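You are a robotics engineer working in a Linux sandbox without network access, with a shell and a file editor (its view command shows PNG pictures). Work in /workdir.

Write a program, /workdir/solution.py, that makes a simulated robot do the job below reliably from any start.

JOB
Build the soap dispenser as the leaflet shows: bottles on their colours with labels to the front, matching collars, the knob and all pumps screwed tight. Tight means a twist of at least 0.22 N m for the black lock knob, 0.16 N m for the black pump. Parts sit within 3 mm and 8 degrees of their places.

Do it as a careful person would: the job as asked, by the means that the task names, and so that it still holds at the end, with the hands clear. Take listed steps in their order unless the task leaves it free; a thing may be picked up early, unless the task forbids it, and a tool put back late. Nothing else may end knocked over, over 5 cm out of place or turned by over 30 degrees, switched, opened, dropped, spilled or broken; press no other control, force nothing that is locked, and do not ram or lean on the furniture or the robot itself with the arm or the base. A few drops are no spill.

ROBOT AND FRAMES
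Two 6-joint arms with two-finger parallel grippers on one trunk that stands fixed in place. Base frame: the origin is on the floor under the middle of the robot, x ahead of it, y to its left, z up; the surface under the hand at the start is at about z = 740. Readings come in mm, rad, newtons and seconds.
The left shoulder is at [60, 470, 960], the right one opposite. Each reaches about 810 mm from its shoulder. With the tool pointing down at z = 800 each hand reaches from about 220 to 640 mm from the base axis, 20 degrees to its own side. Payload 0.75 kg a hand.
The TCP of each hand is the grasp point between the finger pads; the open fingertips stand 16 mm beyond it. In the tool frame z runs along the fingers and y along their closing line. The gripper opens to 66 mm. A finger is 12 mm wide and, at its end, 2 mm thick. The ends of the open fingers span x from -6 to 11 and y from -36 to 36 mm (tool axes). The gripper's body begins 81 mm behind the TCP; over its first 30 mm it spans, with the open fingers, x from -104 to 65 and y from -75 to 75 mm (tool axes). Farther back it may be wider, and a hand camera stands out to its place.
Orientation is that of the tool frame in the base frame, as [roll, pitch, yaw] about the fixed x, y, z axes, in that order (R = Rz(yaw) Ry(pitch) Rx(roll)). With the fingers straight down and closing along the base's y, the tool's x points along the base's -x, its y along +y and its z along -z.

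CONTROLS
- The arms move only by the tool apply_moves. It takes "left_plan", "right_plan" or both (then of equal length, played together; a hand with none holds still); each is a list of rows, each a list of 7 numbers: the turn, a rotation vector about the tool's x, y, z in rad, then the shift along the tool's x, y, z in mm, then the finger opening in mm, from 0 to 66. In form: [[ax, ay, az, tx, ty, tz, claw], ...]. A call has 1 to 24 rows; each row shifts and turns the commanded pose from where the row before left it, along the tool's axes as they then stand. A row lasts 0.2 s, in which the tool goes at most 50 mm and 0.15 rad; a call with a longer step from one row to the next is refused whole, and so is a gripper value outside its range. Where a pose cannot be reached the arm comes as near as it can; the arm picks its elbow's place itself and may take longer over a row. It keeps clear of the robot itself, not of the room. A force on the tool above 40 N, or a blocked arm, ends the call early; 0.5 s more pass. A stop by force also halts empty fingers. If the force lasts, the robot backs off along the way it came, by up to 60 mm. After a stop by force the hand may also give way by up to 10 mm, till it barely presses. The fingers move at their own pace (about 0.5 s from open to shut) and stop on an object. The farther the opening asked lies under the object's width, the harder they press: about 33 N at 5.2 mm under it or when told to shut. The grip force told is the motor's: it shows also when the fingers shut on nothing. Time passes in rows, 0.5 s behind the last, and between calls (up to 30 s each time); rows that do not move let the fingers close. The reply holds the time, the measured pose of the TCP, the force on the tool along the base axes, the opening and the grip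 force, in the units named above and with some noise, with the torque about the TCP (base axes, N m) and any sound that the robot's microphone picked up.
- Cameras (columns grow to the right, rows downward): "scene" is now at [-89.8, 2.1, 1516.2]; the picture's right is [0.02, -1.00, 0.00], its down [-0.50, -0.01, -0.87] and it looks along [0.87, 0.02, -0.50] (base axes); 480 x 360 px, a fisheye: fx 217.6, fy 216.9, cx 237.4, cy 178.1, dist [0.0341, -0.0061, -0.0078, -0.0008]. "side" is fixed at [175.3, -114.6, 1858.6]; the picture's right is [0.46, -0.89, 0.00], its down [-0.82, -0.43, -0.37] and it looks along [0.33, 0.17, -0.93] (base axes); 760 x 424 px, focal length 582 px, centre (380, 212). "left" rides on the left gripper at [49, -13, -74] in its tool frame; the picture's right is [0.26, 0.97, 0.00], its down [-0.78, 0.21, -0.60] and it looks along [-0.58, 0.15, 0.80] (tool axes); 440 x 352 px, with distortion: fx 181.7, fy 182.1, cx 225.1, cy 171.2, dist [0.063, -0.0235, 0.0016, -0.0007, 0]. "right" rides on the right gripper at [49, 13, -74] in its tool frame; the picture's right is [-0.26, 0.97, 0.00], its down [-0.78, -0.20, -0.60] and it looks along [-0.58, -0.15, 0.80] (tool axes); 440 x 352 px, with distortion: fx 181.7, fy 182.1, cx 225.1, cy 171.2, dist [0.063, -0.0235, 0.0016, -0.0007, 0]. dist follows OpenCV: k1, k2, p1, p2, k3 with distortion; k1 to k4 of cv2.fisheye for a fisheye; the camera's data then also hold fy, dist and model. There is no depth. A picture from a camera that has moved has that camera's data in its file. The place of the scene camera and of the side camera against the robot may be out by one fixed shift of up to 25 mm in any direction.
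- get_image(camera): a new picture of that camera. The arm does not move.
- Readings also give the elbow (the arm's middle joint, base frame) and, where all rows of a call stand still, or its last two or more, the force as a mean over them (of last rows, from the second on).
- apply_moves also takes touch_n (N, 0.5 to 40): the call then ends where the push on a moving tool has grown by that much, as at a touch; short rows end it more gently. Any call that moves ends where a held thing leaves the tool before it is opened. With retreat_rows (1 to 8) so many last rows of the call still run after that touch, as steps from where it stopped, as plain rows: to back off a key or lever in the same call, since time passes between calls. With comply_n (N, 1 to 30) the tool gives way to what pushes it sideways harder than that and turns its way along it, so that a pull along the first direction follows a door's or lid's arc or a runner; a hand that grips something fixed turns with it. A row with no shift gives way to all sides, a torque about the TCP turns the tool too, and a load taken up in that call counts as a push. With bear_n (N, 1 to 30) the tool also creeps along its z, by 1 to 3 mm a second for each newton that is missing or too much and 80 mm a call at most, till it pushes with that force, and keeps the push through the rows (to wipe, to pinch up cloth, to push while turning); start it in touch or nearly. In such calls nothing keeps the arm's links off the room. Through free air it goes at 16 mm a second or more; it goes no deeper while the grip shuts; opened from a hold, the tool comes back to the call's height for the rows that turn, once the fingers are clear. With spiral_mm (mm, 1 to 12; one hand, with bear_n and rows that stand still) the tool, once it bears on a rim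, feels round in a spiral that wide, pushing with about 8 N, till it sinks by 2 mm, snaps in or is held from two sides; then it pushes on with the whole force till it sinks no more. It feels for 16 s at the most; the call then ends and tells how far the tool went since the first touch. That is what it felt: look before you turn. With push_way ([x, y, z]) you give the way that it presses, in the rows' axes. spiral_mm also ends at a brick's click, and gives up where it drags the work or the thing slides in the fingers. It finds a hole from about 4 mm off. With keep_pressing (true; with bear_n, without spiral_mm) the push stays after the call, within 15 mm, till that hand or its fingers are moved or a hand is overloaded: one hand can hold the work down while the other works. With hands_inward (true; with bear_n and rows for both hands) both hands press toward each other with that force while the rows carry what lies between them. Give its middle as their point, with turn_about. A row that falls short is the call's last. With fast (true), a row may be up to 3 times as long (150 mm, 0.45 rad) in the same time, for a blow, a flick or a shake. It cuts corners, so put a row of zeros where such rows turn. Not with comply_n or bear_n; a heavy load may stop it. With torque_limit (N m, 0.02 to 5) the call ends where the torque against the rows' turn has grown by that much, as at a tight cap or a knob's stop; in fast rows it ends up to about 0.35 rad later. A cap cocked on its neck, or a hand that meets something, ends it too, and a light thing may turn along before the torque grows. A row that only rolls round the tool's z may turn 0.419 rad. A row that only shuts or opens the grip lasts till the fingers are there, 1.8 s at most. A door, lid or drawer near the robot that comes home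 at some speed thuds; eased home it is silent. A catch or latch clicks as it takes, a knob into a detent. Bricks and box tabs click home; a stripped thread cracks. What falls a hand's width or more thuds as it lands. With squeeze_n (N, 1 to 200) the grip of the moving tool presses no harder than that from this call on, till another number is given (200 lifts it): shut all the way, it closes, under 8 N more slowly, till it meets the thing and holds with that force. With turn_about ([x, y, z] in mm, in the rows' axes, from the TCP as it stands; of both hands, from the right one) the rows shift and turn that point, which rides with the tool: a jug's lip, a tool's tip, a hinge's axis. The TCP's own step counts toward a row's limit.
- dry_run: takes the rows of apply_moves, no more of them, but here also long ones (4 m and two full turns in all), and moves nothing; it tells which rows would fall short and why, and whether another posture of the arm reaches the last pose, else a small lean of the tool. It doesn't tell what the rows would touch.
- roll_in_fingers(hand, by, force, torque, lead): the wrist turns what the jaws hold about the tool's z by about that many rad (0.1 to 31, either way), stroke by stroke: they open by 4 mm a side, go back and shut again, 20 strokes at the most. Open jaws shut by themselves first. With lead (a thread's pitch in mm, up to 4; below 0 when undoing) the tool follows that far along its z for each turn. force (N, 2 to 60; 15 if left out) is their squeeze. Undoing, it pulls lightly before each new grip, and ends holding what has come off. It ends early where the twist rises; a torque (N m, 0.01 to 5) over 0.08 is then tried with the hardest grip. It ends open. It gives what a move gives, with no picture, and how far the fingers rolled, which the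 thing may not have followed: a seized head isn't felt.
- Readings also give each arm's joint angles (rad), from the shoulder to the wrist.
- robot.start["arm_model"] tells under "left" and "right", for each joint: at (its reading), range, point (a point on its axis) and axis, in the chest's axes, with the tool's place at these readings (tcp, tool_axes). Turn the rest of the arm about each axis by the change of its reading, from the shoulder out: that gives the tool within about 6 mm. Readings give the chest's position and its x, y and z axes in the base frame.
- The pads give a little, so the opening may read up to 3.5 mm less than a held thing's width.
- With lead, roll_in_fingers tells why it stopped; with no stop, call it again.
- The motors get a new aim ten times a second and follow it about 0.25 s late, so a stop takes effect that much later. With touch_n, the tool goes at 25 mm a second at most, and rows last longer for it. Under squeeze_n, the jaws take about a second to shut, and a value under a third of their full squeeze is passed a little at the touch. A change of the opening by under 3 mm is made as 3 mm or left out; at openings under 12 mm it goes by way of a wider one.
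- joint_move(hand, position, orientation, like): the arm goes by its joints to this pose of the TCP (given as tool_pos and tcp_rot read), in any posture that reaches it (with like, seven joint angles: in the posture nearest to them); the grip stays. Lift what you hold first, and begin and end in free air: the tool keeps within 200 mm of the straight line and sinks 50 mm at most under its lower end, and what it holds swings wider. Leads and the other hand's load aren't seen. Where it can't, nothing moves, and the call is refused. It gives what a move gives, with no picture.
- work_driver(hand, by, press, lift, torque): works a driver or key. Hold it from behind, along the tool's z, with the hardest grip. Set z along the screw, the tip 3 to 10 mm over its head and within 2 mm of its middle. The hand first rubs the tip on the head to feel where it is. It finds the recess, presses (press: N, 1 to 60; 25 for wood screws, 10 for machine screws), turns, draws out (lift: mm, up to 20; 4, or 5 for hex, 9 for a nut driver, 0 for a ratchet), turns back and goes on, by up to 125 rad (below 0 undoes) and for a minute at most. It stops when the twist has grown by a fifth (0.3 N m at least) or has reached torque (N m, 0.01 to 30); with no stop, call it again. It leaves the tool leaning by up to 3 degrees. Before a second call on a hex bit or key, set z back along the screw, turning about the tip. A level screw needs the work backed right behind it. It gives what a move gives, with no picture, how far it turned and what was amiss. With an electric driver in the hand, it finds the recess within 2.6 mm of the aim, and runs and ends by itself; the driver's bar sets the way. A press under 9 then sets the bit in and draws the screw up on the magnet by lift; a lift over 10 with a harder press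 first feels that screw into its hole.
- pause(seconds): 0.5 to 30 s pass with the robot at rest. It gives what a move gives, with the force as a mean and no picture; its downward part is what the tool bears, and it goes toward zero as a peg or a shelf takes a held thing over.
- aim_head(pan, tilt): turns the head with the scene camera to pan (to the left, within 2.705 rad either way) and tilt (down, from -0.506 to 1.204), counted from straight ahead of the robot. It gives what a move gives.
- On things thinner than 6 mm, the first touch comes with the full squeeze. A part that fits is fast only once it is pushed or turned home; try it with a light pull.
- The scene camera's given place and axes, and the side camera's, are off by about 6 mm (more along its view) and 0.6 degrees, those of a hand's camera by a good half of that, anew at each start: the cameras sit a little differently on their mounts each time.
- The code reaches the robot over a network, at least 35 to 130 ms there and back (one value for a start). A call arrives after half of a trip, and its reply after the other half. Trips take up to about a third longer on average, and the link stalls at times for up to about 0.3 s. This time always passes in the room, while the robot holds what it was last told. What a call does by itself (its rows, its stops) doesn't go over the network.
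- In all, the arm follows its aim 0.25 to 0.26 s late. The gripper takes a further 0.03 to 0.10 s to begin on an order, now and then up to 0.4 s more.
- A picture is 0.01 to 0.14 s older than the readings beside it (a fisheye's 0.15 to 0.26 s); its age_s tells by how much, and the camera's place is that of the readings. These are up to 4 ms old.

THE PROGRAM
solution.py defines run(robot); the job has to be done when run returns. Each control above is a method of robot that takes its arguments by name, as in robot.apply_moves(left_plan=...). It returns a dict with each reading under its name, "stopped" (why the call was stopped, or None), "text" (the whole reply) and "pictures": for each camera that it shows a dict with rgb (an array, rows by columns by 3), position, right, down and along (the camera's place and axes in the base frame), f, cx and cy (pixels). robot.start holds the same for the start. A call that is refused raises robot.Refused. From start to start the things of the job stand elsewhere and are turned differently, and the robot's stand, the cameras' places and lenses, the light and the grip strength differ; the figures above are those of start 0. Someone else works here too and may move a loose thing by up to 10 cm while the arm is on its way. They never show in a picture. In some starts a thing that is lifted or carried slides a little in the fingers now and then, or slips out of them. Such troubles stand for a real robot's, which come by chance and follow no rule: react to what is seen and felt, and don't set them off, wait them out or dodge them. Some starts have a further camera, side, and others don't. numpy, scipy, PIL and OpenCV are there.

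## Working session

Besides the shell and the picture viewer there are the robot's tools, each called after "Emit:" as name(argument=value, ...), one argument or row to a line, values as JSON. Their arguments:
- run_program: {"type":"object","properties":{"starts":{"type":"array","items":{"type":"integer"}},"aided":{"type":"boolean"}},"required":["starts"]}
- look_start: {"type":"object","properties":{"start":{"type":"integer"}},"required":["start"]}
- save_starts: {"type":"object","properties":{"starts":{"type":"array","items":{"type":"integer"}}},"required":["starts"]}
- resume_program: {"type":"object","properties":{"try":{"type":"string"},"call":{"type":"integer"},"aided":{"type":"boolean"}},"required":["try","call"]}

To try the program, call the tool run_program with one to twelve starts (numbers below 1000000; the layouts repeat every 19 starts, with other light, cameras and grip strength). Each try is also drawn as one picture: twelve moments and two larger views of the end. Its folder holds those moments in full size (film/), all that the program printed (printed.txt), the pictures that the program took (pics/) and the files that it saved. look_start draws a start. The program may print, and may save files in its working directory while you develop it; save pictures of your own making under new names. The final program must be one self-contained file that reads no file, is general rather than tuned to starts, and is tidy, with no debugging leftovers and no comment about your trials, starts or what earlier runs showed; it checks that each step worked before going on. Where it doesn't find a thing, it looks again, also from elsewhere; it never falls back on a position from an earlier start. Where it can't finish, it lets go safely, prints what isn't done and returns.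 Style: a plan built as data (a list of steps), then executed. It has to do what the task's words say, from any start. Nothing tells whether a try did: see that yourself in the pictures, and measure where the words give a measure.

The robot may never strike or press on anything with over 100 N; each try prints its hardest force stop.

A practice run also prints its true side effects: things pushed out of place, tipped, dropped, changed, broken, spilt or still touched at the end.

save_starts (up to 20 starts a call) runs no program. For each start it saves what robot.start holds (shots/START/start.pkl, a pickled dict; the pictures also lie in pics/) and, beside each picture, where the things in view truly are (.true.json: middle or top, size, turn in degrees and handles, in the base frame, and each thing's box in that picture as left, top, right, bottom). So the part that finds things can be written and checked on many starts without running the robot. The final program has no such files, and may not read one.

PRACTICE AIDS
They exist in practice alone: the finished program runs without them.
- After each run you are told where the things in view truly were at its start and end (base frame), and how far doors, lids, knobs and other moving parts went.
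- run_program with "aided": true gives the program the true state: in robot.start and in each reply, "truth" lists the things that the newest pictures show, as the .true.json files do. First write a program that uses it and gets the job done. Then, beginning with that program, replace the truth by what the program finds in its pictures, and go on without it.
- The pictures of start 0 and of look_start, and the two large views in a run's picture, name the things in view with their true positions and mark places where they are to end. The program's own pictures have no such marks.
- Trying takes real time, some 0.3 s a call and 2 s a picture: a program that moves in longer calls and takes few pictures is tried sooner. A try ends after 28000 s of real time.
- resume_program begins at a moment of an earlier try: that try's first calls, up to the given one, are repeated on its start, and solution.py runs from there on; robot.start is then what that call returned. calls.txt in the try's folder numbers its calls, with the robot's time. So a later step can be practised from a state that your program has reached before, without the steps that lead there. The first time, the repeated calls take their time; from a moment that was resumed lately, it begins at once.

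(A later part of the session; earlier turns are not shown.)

```bash
cd /workdir; cat src/10_math.py src/20_motion.py
```

```text
import copy
from collections import namedtuple

import cv2
import numpy as np
from scipy.spatial.transform import Rotation

# ---------------------------------------------------------------- geometry

UP = np.array([0.0, 0.0, 1.0])
SIDE = {"left": -1, "right": 1}
UPPER_ARM, FOREARM, HAND = np.array([60.0, 0.0, 300.0]), 300.0, 199.7
JOINT_LOW = np.array([-2.9, -1.7, 0.33, -2.3, 0.22, -2.92])
JOINT_HIGH = np.array([2.9, 1.16, 2.90, 2.3, 2.10, 2.92])


class Trouble(Exception):
    """A step did not come off as planned."""


def rx(a):
    c, s = np.cos(a), np.sin(a)
    return np.array([[1.0, 0, 0], [0, c, -s], [0, s, c]])


def ry(a):
    c, s = np.cos(a), np.sin(a)
    return np.array([[c, 0, s], [0, 1.0, 0], [-s, 0, c]])


def rz(a):
    c, s = np.cos(a), np.sin(a)
    return np.array([[c, -s, 0], [s, c, 0], [0, 0, 1.0]])


def turned(vector):
    return cv2.Rodrigues(np.asarray(vector, float))[0]


def turn_of(R):
    return Rotation.from_matrix(R).as_rotvec()


def wrap(a):
    return (a + np.pi) % (2 * np.pi) - np.pi


def norm(v):
    return np.linalg.norm(v, axis=-1)


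def unit(v):
    v = np.asarray(v, float)
    return v / (norm(v)[..., None] + 1e-12)


def frame(R=None, p=(0, 0, 0)):
    T = np.eye(4)
    if R is not None:
        T[:3, :3] = R
    T[:3, 3] = p
    return T


def inverse(T):
    return frame(T[:3, :3].T, -T[:3, :3].T @ T[:3, 3])


def apply(T, points):
    return np.asarray(points, float) @ T[:3, :3].T + T[:3, 3]


def apply_each(poses, points):
    return points @ np.swapaxes(poses[..., :3, :3], -1, -2) + poses[..., None, :3, 3]


def shifted(T, by):
    T = T.copy()
    T[..., :3, 3] += by
    return T


def lifted(T, by):
    return shifted(T, UP * by)


def backed(T, by):
    """A tool pose drawn back along the fingers."""
    return shifted(T, -by * T[..., :3, 2])


def spun(T, centre, angle):
    """A pose turned about the upright axis through centre."""
    return frame(rz(angle), centre - rz(angle) @ centre) @ T


def apart(A, B):
    """The distance and the angle between two poses."""
    return norm(A[:3, 3] - B[:3, 3]), norm(turn_of(A[:3, :3].T @ B[:3, :3]))


def nudge(v):
    """The frame of a small turn v[:3] and shift v[3:]."""
    return frame(turned(v[:3]), v[3:])


def between(A, B, share):
    R = A[:3, :3] @ turned(share * turn_of(A[:3, :3].T @ B[:3, :3]))
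    return frame(R, A[:3, 3] + share * (B[:3, 3] - A[:3, 3]))


def heading(T):
    return np.arctan2(T[1, 0], T[0, 0])


def pointing(yaw, lean=0.0):
    """Tool axes: the fingers point down, leaning toward the direction yaw, where the camera looks."""
    return rz(yaw) @ ry(np.pi - lean)


def shoulder(side):
    return np.array([60.0, -470.0 * SIDE[side], 960.0])


def arm_frames(side, q):
    """The elbow, the tool's frame, and the axis of each joint with a point on it."""
    s, base = SIDE[side], shoulder(side)
    R1 = rz(s * q[0])
    R2 = R1 @ ry(q[1])
    elbow = base + R2 @ UPPER_ARM
    R3 = R2 @ ry(q[2])
    wrist = elbow + FOREARM * R3[:, 2]
    R4 = R3 @ rz(s * q[3])
    R6 = R4 @ ry(q[4]) @ rz(s * q[5])
    axes = np.array([s * UP, R1[:, 1], R1[:, 1], s * R3[:, 2], R4[:, 1], s * R6[:, 2]])
    return frame(R6, wrist + HAND * R6[:, 2]), axes, np.array([base, base, elbow, wrist, wrist, wrist])


def forward(side, q):
    return arm_frames(side, q)[0]


def joints_for(side, T):
    """Joint angles of tool poses, elbow up; a pose too far off gives a straight elbow."""
    s = SIDE[side]
    w = T[..., :3, 3] - HAND * T[..., :3, 2] - shoulder(side)
    bearing, radius = np.arctan2(w[..., 1], w[..., 0]), norm(w[..., :2])
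    upper, crank = norm(UPPER_ARM), np.arctan2(UPPER_ARM[0], UPPER_ARM[2])
    bend = np.arccos(np.clip((norm(w) ** 2 - upper ** 2 - FOREARM ** 2) / (2 * upper * FOREARM), -1, 1))
    lift = np.arctan2(radius, w[..., 2]) - np.arctan2(FOREARM * np.sin(bend), upper + FOREARM * np.cos(bend))
    out = np.stack([np.cos(bearing), np.sin(bearing), 0 * bearing], -1)
    cos, sin = np.cos(lift + bend)[..., None], np.sin(lift + bend)[..., None]
    M = np.stack([cos * out - sin * UP, out @ rz(-np.pi / 2), sin * out + cos * UP], -2) @ T[..., :3, :3]
    return np.stack([s * bearing, lift - crank, bend + crank, s * np.arctan2(M[..., 1, 2], M[..., 0, 2]),
                     np.arccos(np.clip(M[..., 2, 2], -1, 1)), s * np.arctan2(M[..., 2, 1], -M[..., 2, 0])], -1)


def within_reach(side, T):
    """Tool poses, drawn toward the shoulder as far as is needed to keep the elbow bent."""
    w = T[..., :3, 3] - HAND * T[..., :3, 2] - shoulder(side)
    return shifted(T, -unit(w) * np.maximum(norm(w) - 598, 0)[..., None])


def within_limits(q):
    return bool(np.all(q > JOINT_LOW) and np.all(q < JOINT_HIGH))
# ---------------------------------------------------------------- motion

FRICTION = np.array([3.0, 12.0, 8.0, 3.0, 3.0, 2.5]) * 1e-3
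DEAD_BAND = np.array([0.7, 0.9, 1.1, 2.0, 1.6, 2.0]) * 1e-3
OPEN = 66.0


class Link:
    """The robot's controls, keeping the newest readings."""

    def __init__(self, robot):
        self.robot, self.readings = robot, robot.start

    def call(self, control, **arguments):
        reply = getattr(self.robot, control)(**arguments)
        if "left_tool_pos" in reply:
            self.readings = reply
        return reply


class Arm:
    """One arm. Poses are true ones: the readings, corrected by the joint offsets that the pictures give."""

    def __init__(self, link, side, belief):
        self.link, self.side = link, side
        self.hand, self.camera = Calibration(belief, side, self.read_joints), Camera(belief)
        self.camera.mount(link.readings["pictures"][side], HAND_CAMERA_DOUBT, self.hand)
        self.command, self.claw, self.parked, self.shunned = self.read_pose(), OPEN, False, []
        self.slide = np.array([-FRICTION, FRICTION])

    def offsets(self):
        return self.hand.offsets()

    def reading(self, name):
        return self.link.readings[f"{self.side}_{name}"]

    def read_pose(self):
        return frame(Rotation.from_euler("xyz", self.reading("tcp_rot")).as_matrix(), self.reading("tool_pos"))

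    def read_joints(self):
        return joints_for(self.side, self.read_pose())

    def joints(self):
        return self.read_joints() + self.offsets()

    def pose(self):
        return forward(self.side, self.joints())

    def width(self):
        return self.reading("grip_width")

    def lead(self):
        """How far the command of each joint is ahead of the joint."""
        return joints_for(self.side, self.command) - self.read_joints()

    def commands_for(self, path):
        """Commanded poses that take the joints along path, each led by its friction in the way it goes."""
        anchor, commands = self.joints(), []
        lead = np.clip(self.lead(), *np.array([[0.7, 0.3], [0.3, 0.7]]) @ self.slide)
        for q in path:
            going = np.abs(q - anchor) > DEAD_BAND
            lead = np.where(going, np.where(q > anchor, self.slide[1], self.slide[0]), lead)
            anchor = np.where(going, q, anchor)
            aim = anchor + lead - self.offsets()
            aim[2] = max(aim[2], 0.27)
            commands.append(forward(self.side, aim))
        return commands

    def rows_for(self, commands):
        rows, last = [], self.command
        for goal in commands:
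            step = inverse(last) @ goal
            turn = turn_of(step[:3, :3])
            if norm(step[:3, 3]) < 1e-3 and norm(turn[:2]) < 1e-5:
                count = int(abs(turn[2]) / 0.41) + 1
                rows += [[0.0, 0.0, float(turn[2]) / count, 0.0, 0.0, 0.0, self.claw]] * count
            else:
                count = int(max(norm(step[:3, 3]) / 48, norm(turn) / 0.145)) + 1
                poses = [between(last, goal, k / count) for k in range(count + 1)]
                steps = [inverse(a) @ b for a, b in zip(poses, poses[1:])]
                rows += [[*turn_of(step[:3, :3]).tolist(), *step[:3, 3].tolist(), self.claw] for step in steps]
            last = goal
        return rows

    def account(self, rows, reply):
        """Keeps track of the commanded pose after a call."""
        if reply["stopped"] or "out of reach" in reply["text"]:
            self.command = self.read_pose()
            return False
        for row in rows:
            self.command = self.command @ nudge(np.array(row[:6]))
        return True

    def send(self, rows, **options):
        """Runs rows; tells whether all of them ran."""
        for k in range(0, len(rows), 24):
            reply = self.link.call("apply_moves", **{f"{self.side}_plan": rows[k:k + 24]}, **options)
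            if not self.account(rows[k:k + 24], reply):
                return False
        return True

    def learn_friction(self, before):
        """After a move in free air: notes the lead at which each joint slid, or did not yet."""
        moved, lead = self.read_joints() - before, self.lead()
        for j in range(6):
            low, high = self.slide[:, j]
            if abs(moved[j]) > 0.06:
                change = 0.6 * (lead[j] - (high if moved[j] > 0 else low))
                low, high = low + change, high + change
            elif moved[j] > 2 * DEAD_BAND[j]:
                low, high = low + 0.4 * (lead[j] - high), lead[j]
            elif moved[j] < -2 * DEAD_BAND[j]:
                low, high = lead[j], high + 0.4 * (lead[j] - low)
            low, high = min(low, lead[j]), max(high, lead[j])
            spare = (high - low) - np.clip(high - low, 0.6 * FRICTION[j], 4 * FRICTION[j])
            if lead[j] > (low + high) / 2:
                low += spare
            else:
                high -= spare
            self.slide[:, j] = low, high

    def follow(self, path, free=True, **options):
        before = self.read_joints()
        done = self.send(self.rows_for(self.commands_for(path)), **options)
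        if done and free:
            self.learn_friction(before)
        return done

    def line(self, goal, speed=30.0, start=None):
        """Joint path of a straight move, eased at both ends; speed in mm a row."""
        start = self.pose() if start is None else start
        step = inverse(start) @ goal
        size = max(norm(step[:3, 3]) / speed, norm(turn_of(step[:3, :3])) / min(0.11, speed / 200))
        count = int(np.ceil(1.3 * size)) + (size > 0.25)
        shares = np.arange(1, max(count, 1) + 1) / max(count, 1)
        shares = 0.4 * shares + 0.3 * (1 - np.cos(np.pi * shares))
        return [joints_for(self.side, between(start, goal, share)) for share in shares]

    def go(self, goal, speed=30.0, free=True, **options):
        return self.follow(self.line(goal, speed), free, **options)

    def level(self, point):
        return apply(self.pose(), point)[2]

    def dipped(self, q, point, level):
        """Joint angles q with the shoulder alone turned, so that a point of the tool comes to a level."""
        q = q.copy()
        for _ in range(2):
            pose, axes, points = arm_frames(self.side, q)
            spot = apply(pose, point)
            q[1] += (level - spot[2]) / np.cross(axes[1], spot - points[1])[2]
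        return q

    def dip(self, point, level):
        """Raises or lowers the hand by the shoulder alone: friction cannot bend that arc, and it presses but lightly."""
        count = int(abs(level - self.level(point)) / 4) + 1
        return self.follow(np.linspace(self.joints(), self.dipped(self.joints(), point, level), count + 1)[1:], free=False)

    def trimmed(self, q, goal, point):
        """Joint angles near q that bring a point of the tool over its goal; the heavy joints move in jerks and are left alone."""
        pose, axes, points = arm_frames(self.side, q)
        weights, light = np.array([1, 1, 0.1, 30, 30, 120]), np.array([1, 0, 0, 1, 1, 1])
        effects = np.c_[np.cross(axes, apply(pose, point) - points), axes] * weights * light[:, None]
        wanted = np.r_[apply(goal, point) - apply(pose, point), turn_of(goal[:3, :3] @ pose[:3, :3].T)] * weights
        return q + np.linalg.lstsq(effects.T, wanted, rcond=1e-3)[0]

    def miss(self, goal, point):
        """By how far, and by what angle, a point of the tool would miss its goal in a dip."""
        pose = forward(self.side, self.dipped(self.joints(), point, apply(goal, point)[2]))
        return norm(apply(goal, point) - apply(pose, point)), apart(pose, goal)[1]

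    def settle(self, goal, point, within=0.8, above=0.0, slack=2.0):
        """Small corrections in free air until a point of the tool is at its goal, or a short dip above it."""
        level = apply(goal, point)[2]
        for attempt in range(6):
            off, turn = self.miss(goal, point)
            rise = self.level(point) - level - above
            high_enough = abs(rise) < slack * (1 + 0.2 * attempt)
            if off > 5 or turn > 0.03 or abs(rise) > 12:
                path = self.line(forward(self.side, self.dipped(joints_for(self.side, goal), point, level + above)), 15.0)
            elif off > within * (1 + 0.15 * attempt) or not high_enough:
                q = self.trimmed(self.dipped(self.joints(), point, level), goal, point)
                path = [np.r_[q[0], self.joints()[1], q[2:]] if high_enough else self.dipped(q, point, level + above)]
            else:
                return True
            if not self.follow(path):
                break
        return False

    def grip(self, opening):
        self.claw = float(opening)
        for _ in range(3):
            if self.send([[0, 0, 0, 0, 0, 0, self.claw]]):
                break
        return self.width()

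    def let_go(self, opening, retreat):
        """Takes the pressure off, opens the fingers and draws back along them."""
        self.go(self.pose(), free=False)
        self.grip(opening)
        self.go(within_reach(self.side, backed(self.pose(), retreat)), 20.0)

    def twist_about(self, centre):
        """The torque on the tool about the upright axis through centre."""
        return self.reading("moment")[2] + np.cross(self.pose()[:3, 3] - centre, self.reading("wrist_force"))[2] / 1000
```

```bash
cd /workdir; cat src/30_shapes.py src/40_belief.py
```

```text
# ---------------------------------------------------------------- shapes (mm, each in its own frame)

TABLE = 740.0
COLOURS = ("orange", "green", "blue")
TINTS = (*COLOURS, "black", "white", "wood", "metal", "shade")
METAL = TINTS.index("metal")
POCKET_X = {"orange": -85.0, "green": 0.0, "blue": 85.0}
POCKET_Y, POST_Y = -16.0, 40.0
FLOOR, WALL_TOP, SHOULDERS, PLATE_TOP, NECK_TOP, STUD_TOP = 10.0, 24.0, 110.0, 114.0, 137.0, 128.0
RACK_HOLES, RACK_TOP, REST_TOP = (-74.0, 0.0, 74.0), 108.0, 14.0


class Solid:
    """A box or an upright rod. Holes are (x, y, radius); a traced solid's outline is sought in pictures."""

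    def __init__(self, tint, x, y, z, is_rod=False, bevel=0.0, holes=(), traced=True, pitch=0.0):
        spans = np.array([x, y, z], float)
        self.tint, self.is_rod, self.bevel, self.traced = tint, is_rod, bevel, traced
        self.half = (spans[:, 1] - spans[:, 0]) / 2
        self.frame = frame(rx(pitch), spans.mean(1))
        self.holes = [(np.array(hole[:2]) - spans.mean(1)[:2], hole[2]) for hole in holes]

    def rim(self, corners, height, facing):
        """Edges round a prism: both ends, and the normals of the two faces that meet there."""
        corners = np.c_[corners, np.zeros(len(corners))]
        ends = np.roll(corners, -1, 0)
        sides = facing * unit(np.cross(ends - corners, UP))
        edges = [(a + up * height * UP, b + up * height * UP, n, up * UP)
                 for up in (-1, 1) for a, b, n in zip(corners, ends, sides)]
        if facing > 0 and height > 0.5:
            edges += [(a - height * UP, a + height * UP, n, m) for a, n, m in zip(corners, sides, np.roll(sides, 1, 0))]
        return edges

    def edge_samples(self):
        """Rows of point, tangent, two face normals and bevel."""
        core = self.half - self.bevel
        corners = circle(core[0]) if self.is_rod else np.array([[1, 1], [-1, 1], [-1, -1], [1, -1]]) * core[:2]
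        edges = [(*edge, self.bevel) for edge in self.rim(corners, core[2], 1)]
        for centre, radius in self.holes:
            edges += [(*edge, 0.0) for edge in self.rim(centre + circle(radius), self.half[2], -1)]
        R, rows = self.frame[:3, :3], []
        for a, b, first, second, bevel in edges:
            count = int(np.clip(norm(b - a) / 2.5, 1, 10 if self.is_rod else 50))
            rows += [[*apply(self.frame, a + (b - a) * (k + 0.5) / count), *R @ (b - a) / count,
                      *R @ first, *R @ second, bevel] for k in range(count)]
        return np.array(rows)

    def skin(self):
        """Points on the solid's sides."""
        levels = np.linspace(-self.half[2], self.half[2], int(self.half[2] / 8) + 2)
        if self.is_rod:
            ring = circle(self.half[0], 10 if self.half[0] > 4 else 3)
        else:
            xs, ys = (np.linspace(-half, half, int(half / 9) + 2) for half in self.half[:2])
            ring = [(x, y) for x in xs for y in ys if x in xs[[0, -1]] or y in ys[[0, -1]]]
        return apply(self.frame, [(*point, z) for point in ring for z in levels])


def circle(radius, count=40):
    angles = np.arange(count) * 2 * np.pi / count
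    return radius * np.c_[np.cos(angles), np.sin(angles)]


def about(middle, half):
    return middle - half, middle + half


def rod(tint, radius, z, at=(0, 0), **more):
    return Solid(tint, about(at[0], radius), about(at[1], radius), z, is_rod=True, **more)


class Shape:
    def __init__(self, solids):
        self.solids, self.tints = solids, np.array([TINTS.index(solid.tint or "metal") for solid in solids])
        traced = [(k, solid.edge_samples()) for k, solid in enumerate(solids) if solid.traced]
        self.edges = np.vstack([rows for _, rows in traced] or [np.zeros((0, 13))])
        self.owner = np.array([k for k, rows in traced for _ in rows], int)
        self.skin = np.vstack([solid.skin() for solid in solids if solid.half.min() > 0.5])

    def outline(self, eye):
        """The edge samples that form outlines as seen from eye: points, tangents, outward ways, solids."""
        sight = eye - self.edges[:, :3]
        chosen = (np.sum(self.edges[:, 6:9] * sight, 1) > 0) != (np.sum(self.edges[:, 9:12] * sight, 1) > 0)
        edges = self.edges[chosen]
        outward = unit(np.cross(edges[:, 3:6], sight[chosen]))
        outward *= np.sign(np.sum(outward * (edges[:, 6:9] + edges[:, 9:12]), 1))[:, None]
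        return edges[:, :3] + edges[:, 12:] * outward, edges[:, 3:6], outward, self.owner[chosen]


def faced(tint, x, y, z, side_tint=None, **more):
    """A solid of which only the top face is traced."""
    return [Solid(side_tint, x, y, (z[0], z[1] - 0.1), traced=False, **more), Solid(tint, x, y, (z[1] - 0.1, z[1]), **more)]


def stand_shape():
    solids = [Solid("metal", (-130, 130), (-55, 55), (0, FLOOR), traced=False),
              rod("metal", 7, (FLOOR, SHOULDERS), (0, POST_Y), traced=False),
              rod("metal", 4, (SHOULDERS, STUD_TOP), (0, POST_Y), traced=False)]
    for colour, x in POCKET_X.items():
        solids.append(Solid(colour, about(x, 23.2), about(POCKET_Y, 23.2), (FLOOR, FLOOR + 0.4)))
        for side in (-28.25, 28.25):
            solids += faced("metal", about(x + side, 1.5), about(POCKET_Y, 29.75), (FLOOR, WALL_TOP), "metal")
            solids += faced("metal", about(x, 29.75), about(POCKET_Y + side, 1.5), (FLOOR, WALL_TOP), "metal")
    return Shape(solids)


def bottle_shape(colour, *label):
    return Shape([Solid(colour, (-26, 26), (-26, 26), (0, 100), bevel=3.2),
                  rod(colour, 11.8, (100, 127), bevel=0.8), rod("shade", 9.75, (127, 127.1)), *label])


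SHAPES = {
    "stand": stand_shape(),
    "plate": Shape(faced("metal", (-119.6, 119.6), (-26.7, 26.7), (0, 4), holes=[(x, 0, 13.2) for x in POCKET_X.values()])
                   + faced("metal", (-15.9, 15.9), (26.7, 69.8), (0, 4), holes=[(0, POST_Y - POCKET_Y, 5)])),
    "rest": Shape([Solid("wood", about(x, 8), (-35, 35), (0, REST_TOP - 0.5), traced=False) for x in (-52, 52)]),
    "knob": Shape([rod("black", 14, (0, 18.2), bevel=2.2)]),
    "pump": Shape([rod("black", 16.4, (-0.2, 18.8), bevel=2.2), rod("black", 11.5, (32.7, 44), bevel=1.2),
                   Solid("black", (-4.2, 4.2), (-34, 0), (36.5, 43), bevel=1.5), rod("metal", 4.5, (18, 32), traced=False),
                   rod("white", 5.5, (-23, 0)), rod("white", 2.5, (-94, -23))]),
    "rack": Shape([Solid("wood", (-110, 110), (-22, 22), (96, RACK_TOP), bevel=1.0),
                   Solid("wood", (-110, 110), (-35, 35), (0, 8.5), bevel=1.5),
                   Solid("wood", (-110, -102), (-22, 22), (8, 96)), Solid("wood", (102, 110), (-22, 22), (8, 96))]),
    "leaflet": Shape([Solid("white", (-210, 210), about(-29, 1), about(132.5, 148.5), pitch=-0.47),
                      Solid("white", (-200, 200), (-20, 96), (0, 100), traced=False)]),
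    "room": Shape([Solid("black", (-300, 180), (-620, 620), (770, 828), traced=False)]),
    **{f"{colour} bottle": bottle_shape(colour) for colour in COLOURS},
    **{f"{colour} collar": Shape(faced(colour, (-19.7, 19.7), (-19.7, 19.7), (0, 9), is_rod=True, holes=[(0, 0, 12.5)]))
       for colour in COLOURS},
}
LABELLED = {f"{colour} bottle": bottle_shape(colour, Solid("white", (-20, 20), (-26.3, -26), (28, 84.5))) for colour in COLOURS}


class Scenery:
    """The solids of the known things at their places, for casting rays and measuring clearance."""

    def __init__(self, things):
        things = [thing for thing in things if thing.known]
        self.solids = [solid for thing in things for solid in thing.shape.solids]
        self.frames = np.vstack([thing.pose() @ [solid.frame for solid in thing.shape.solids] for thing in things])
        self.half = np.array([solid.half for solid in self.solids])
        self.is_rod = np.array([solid.is_rod for solid in self.solids])
        self.tints = np.concatenate([*(thing.shape.tints for thing in things), [METAL]])
        counts = np.cumsum([0] + [len(thing.shape.solids) for thing in things])
        self.first = dict(zip(things, counts))

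    def first_hits(self, eye, targets):
        """For the ray from eye through each target, the index of the solid that it meets first (or -1) and how far off."""
        ways, nearest, hits = unit(targets - eye), np.full(len(targets), np.inf), np.full(len(targets), -1)
        for k, solid in enumerate(self.solids):
            R, centre = self.frames[k, :3, :3], self.frames[k, :3, 3]
            near = np.flatnonzero(norm(centre - eye) ** 2 - np.maximum(ways @ (centre - eye), 0) ** 2 < solid.half @ solid.half)
            if not len(near):
                continue
            origin, way, half = (eye - centre) @ R, ways[near] @ R + 1e-12, solid.half - 0.3 * solid.bevel
            low, high = (-np.sign(way) * half - origin) / way, (np.sign(way) * half - origin) / way
            enter, leave = low.max(1), high.min(1)
            if solid.is_rod:
                a, b = np.sum(way[:, :2] ** 2, 1), way[:, :2] @ origin[:2]
                root = np.sqrt(np.maximum(b * b - a * (origin[:2] @ origin[:2] - half[0] ** 2), 0))
                enter, leave = np.maximum(enter, (-b - root) / a), np.minimum(leave, (-b + root) / a)
            met = (enter < leave) & (enter > 0) & (enter < nearest[near])
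            for middle, radius in solid.holes:
                met &= np.max([norm(origin[:2] + way[:, :2] * t[:, None] - middle) for t in (enter, leave)], 0) > radius
            nearest[near[met]], hits[near[met]] = enter[met], k
        return hits, nearest

    def gaps(self, points, radii=0.0, cap=30.0, floor=TABLE):
        """How far balls are from the nearest solid or the table, up to cap."""
        radii = np.broadcast_to(radii, points.shape[:-1]).ravel()
        flat = points.reshape(-1, 3)
        gaps = np.minimum(flat[:, 2] - floor - radii, cap)
        low, high = (flat - radii[:, None]).min(0), (flat + radii[:, None]).max(0)
        extent = np.einsum("kij,kj->ki", np.abs(self.frames[:, :3, :3]), self.half) + cap
        centres = self.frames[:, :3, 3]
        for k in np.flatnonzero(np.all((centres - extent < high) & (centres + extent > low), 1) & (self.half.min(1) > 0.5)):
            near = np.flatnonzero(flat[:, 2] - radii < centres[k, 2] + extent[k, 2])
            beyond = np.abs((flat[near] - centres[k]) @ self.frames[k, :3, :3])
            if self.is_rod[k]:
                beyond[:, 0], beyond[:, 1] = np.hypot(beyond[:, 0], beyond[:, 1]), -1e3
            beyond -= self.half[k]
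            gaps[near] = np.minimum(gaps[near], norm(np.maximum(beyond, 0)) + np.minimum(beyond.max(1), 0) - radii[near])
        return gaps.reshape(points.shape[:-1])

# ---------------------------------------------------------------- what is known, and how well

# Doubts about a pose: turns about, then shifts along, the axes of what carries it.
SURE = np.zeros(6)
STANDING = np.array([0.001, 0.001, 0.15, 8.0, 8.0, 0.2])
LYING = np.array([0.15, 0.15, 0.15, 8.0, 8.0, 3.0])
SEATED = np.array([0.006, 0.006, 0.012, 0.4, 0.4, 0.2])
SET_DOWN = np.array([0.012, 0.012, 0.03, 0.8, 0.8, 1.0])
PERCHED = np.array([0.03, 0.03, 0.2, 1.5, 1.5, 2.0])
GRIPPED = np.array([0.03, 0.08, 0.04, 2.0, 0.7, 2.0])
TURNED = np.array([0.008, 0.008, 0.2, 0.5, 0.5, 0.6])
JOSTLED = np.array([0.0, 0.0, 0.005, 0.7, 0.7, 0.0])
JOINT_DOUBT = np.radians([1.5, 1.0, 1.0, 2.5, 2.0, 2.5])
POSTURE_DOUBT = np.radians([0.07, 0.07, 0.07, 0.12, 0.12, 0.12])
HAND_CAMERA_DOUBT = np.array([0.006, 0.006, 0.006, 6.0, 4.0, 7.0])
SCENE_CAMERA_DOUBT = np.array([0.011, 0.011, 0.011, 15.0, 15.0, 17.0])


class Belief:
    """Corrections to the joints, the cameras and the things' poses, with their joint covariance."""

    def __init__(self):
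        self.state, self.spread = np.zeros(0), np.zeros((0, 0))

    def add(self, doubt):
        part = slice(len(self.state), len(self.state) + len(doubt))
        self.state, self.spread = np.pad(self.state, (0, len(doubt))), np.pad(self.spread, (0, len(doubt)))
        self.fade(part, 0.0, doubt)
        return part

    def saved(self):
        return self.state.copy(), self.spread.copy()

    def restore(self, saved):
        self.state, self.spread = saved[0].copy(), saved[1].copy()

    def fade(self, part, keep, doubt):
        """Keeps a share of a part's corrections and adds fresh doubt."""
        self.state[part] *= keep
        self.spread[part, :] *= keep
        self.spread[:, part] *= keep
        self.spread[part, part] += np.diag(np.square(doubt))


class Calibration:
    """An arm's true frame: the read joints with a lasting offset and one that changes with the posture."""

    def __init__(self, belief, side, read_joints):
        self.belief, self.side, self.read_joints = belief, side, read_joints
        self.lasting, self.passing = belief.add(JOINT_DOUBT), belief.add(POSTURE_DOUBT)
        self.posture = np.zeros(6)

    def offsets(self):
        return self.belief.state[self.lasting] + self.belief.state[self.passing]

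    def note_posture(self):
        keep = np.exp(-norm(self.read_joints() - self.posture) / 1.2)
        self.belief.fade(self.passing, keep, POSTURE_DOUBT * np.sqrt(1 - keep ** 2))
        self.posture = self.read_joints()

    def place(self):
        """The pose, and its twist for each correction."""
        pose, axes, points = arm_frames(self.side, self.read_joints() + self.offsets())
        twists = np.zeros((6, len(self.belief.state)))
        twists[:, self.lasting] = twists[:, self.passing] = np.c_[axes, np.cross(points, axes)].T
        return pose, twists


class Thing:
    """Something with a pose, carried by the table (None), another thing or an arm's calibration."""

    def __init__(self, belief, kind):
        self.belief, self.kind, self.shape, self.part = belief, kind, SHAPES.get(kind), belief.add(SURE)
        self.carrier, self.pivot, self.rest, self.known = None, np.eye(4), np.eye(4), False
        self.slack, self.fixed, self.astray, self.votes, self.turned = SURE, False, False, np.zeros(4), 0.0

    def put(self, pose, doubt, carrier=None):
        local = inverse(carrier.place()[0]) @ pose if carrier else pose
        self.pivot = frame(p=(0, 0, 0) if isinstance(carrier, Calibration) and self.shape else local[:3, 3])
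        self.carrier, self.rest, self.known = carrier, inverse(self.pivot) @ local, True
        self.slack, self.astray = doubt, False
        self.belief.fade(self.part, 0.0, doubt)

    def doubt(self, more):
        self.belief.fade(self.part, 1.0, more)

    def place(self):
        base, twists = self.carrier.place() if self.carrier else (np.eye(4), np.zeros((6, len(self.belief.state))))
        moved = base @ self.pivot @ nudge(self.belief.state[self.part])
        axes = base[:3, :3].T
        twists[:, self.part] = np.r_[np.c_[axes, np.cross(moved[:3, 3], axes)], np.c_[0 * axes, axes]].T
        return moved @ self.rest, twists

    def pose(self):
        return self.place()[0]


class Camera(Thing):
    def __init__(self, belief):
        super().__init__(belief, "camera")
        self.greys, self.mounted, self.last_open_view = [], False, None

    def mount(self, picture, doubt, hand=None):
        axes = Rotation.from_matrix(np.transpose([picture[name] for name in ("right", "down", "along")])).as_matrix()
        self.put(frame(axes, picture["position"]), doubt, hand)
```

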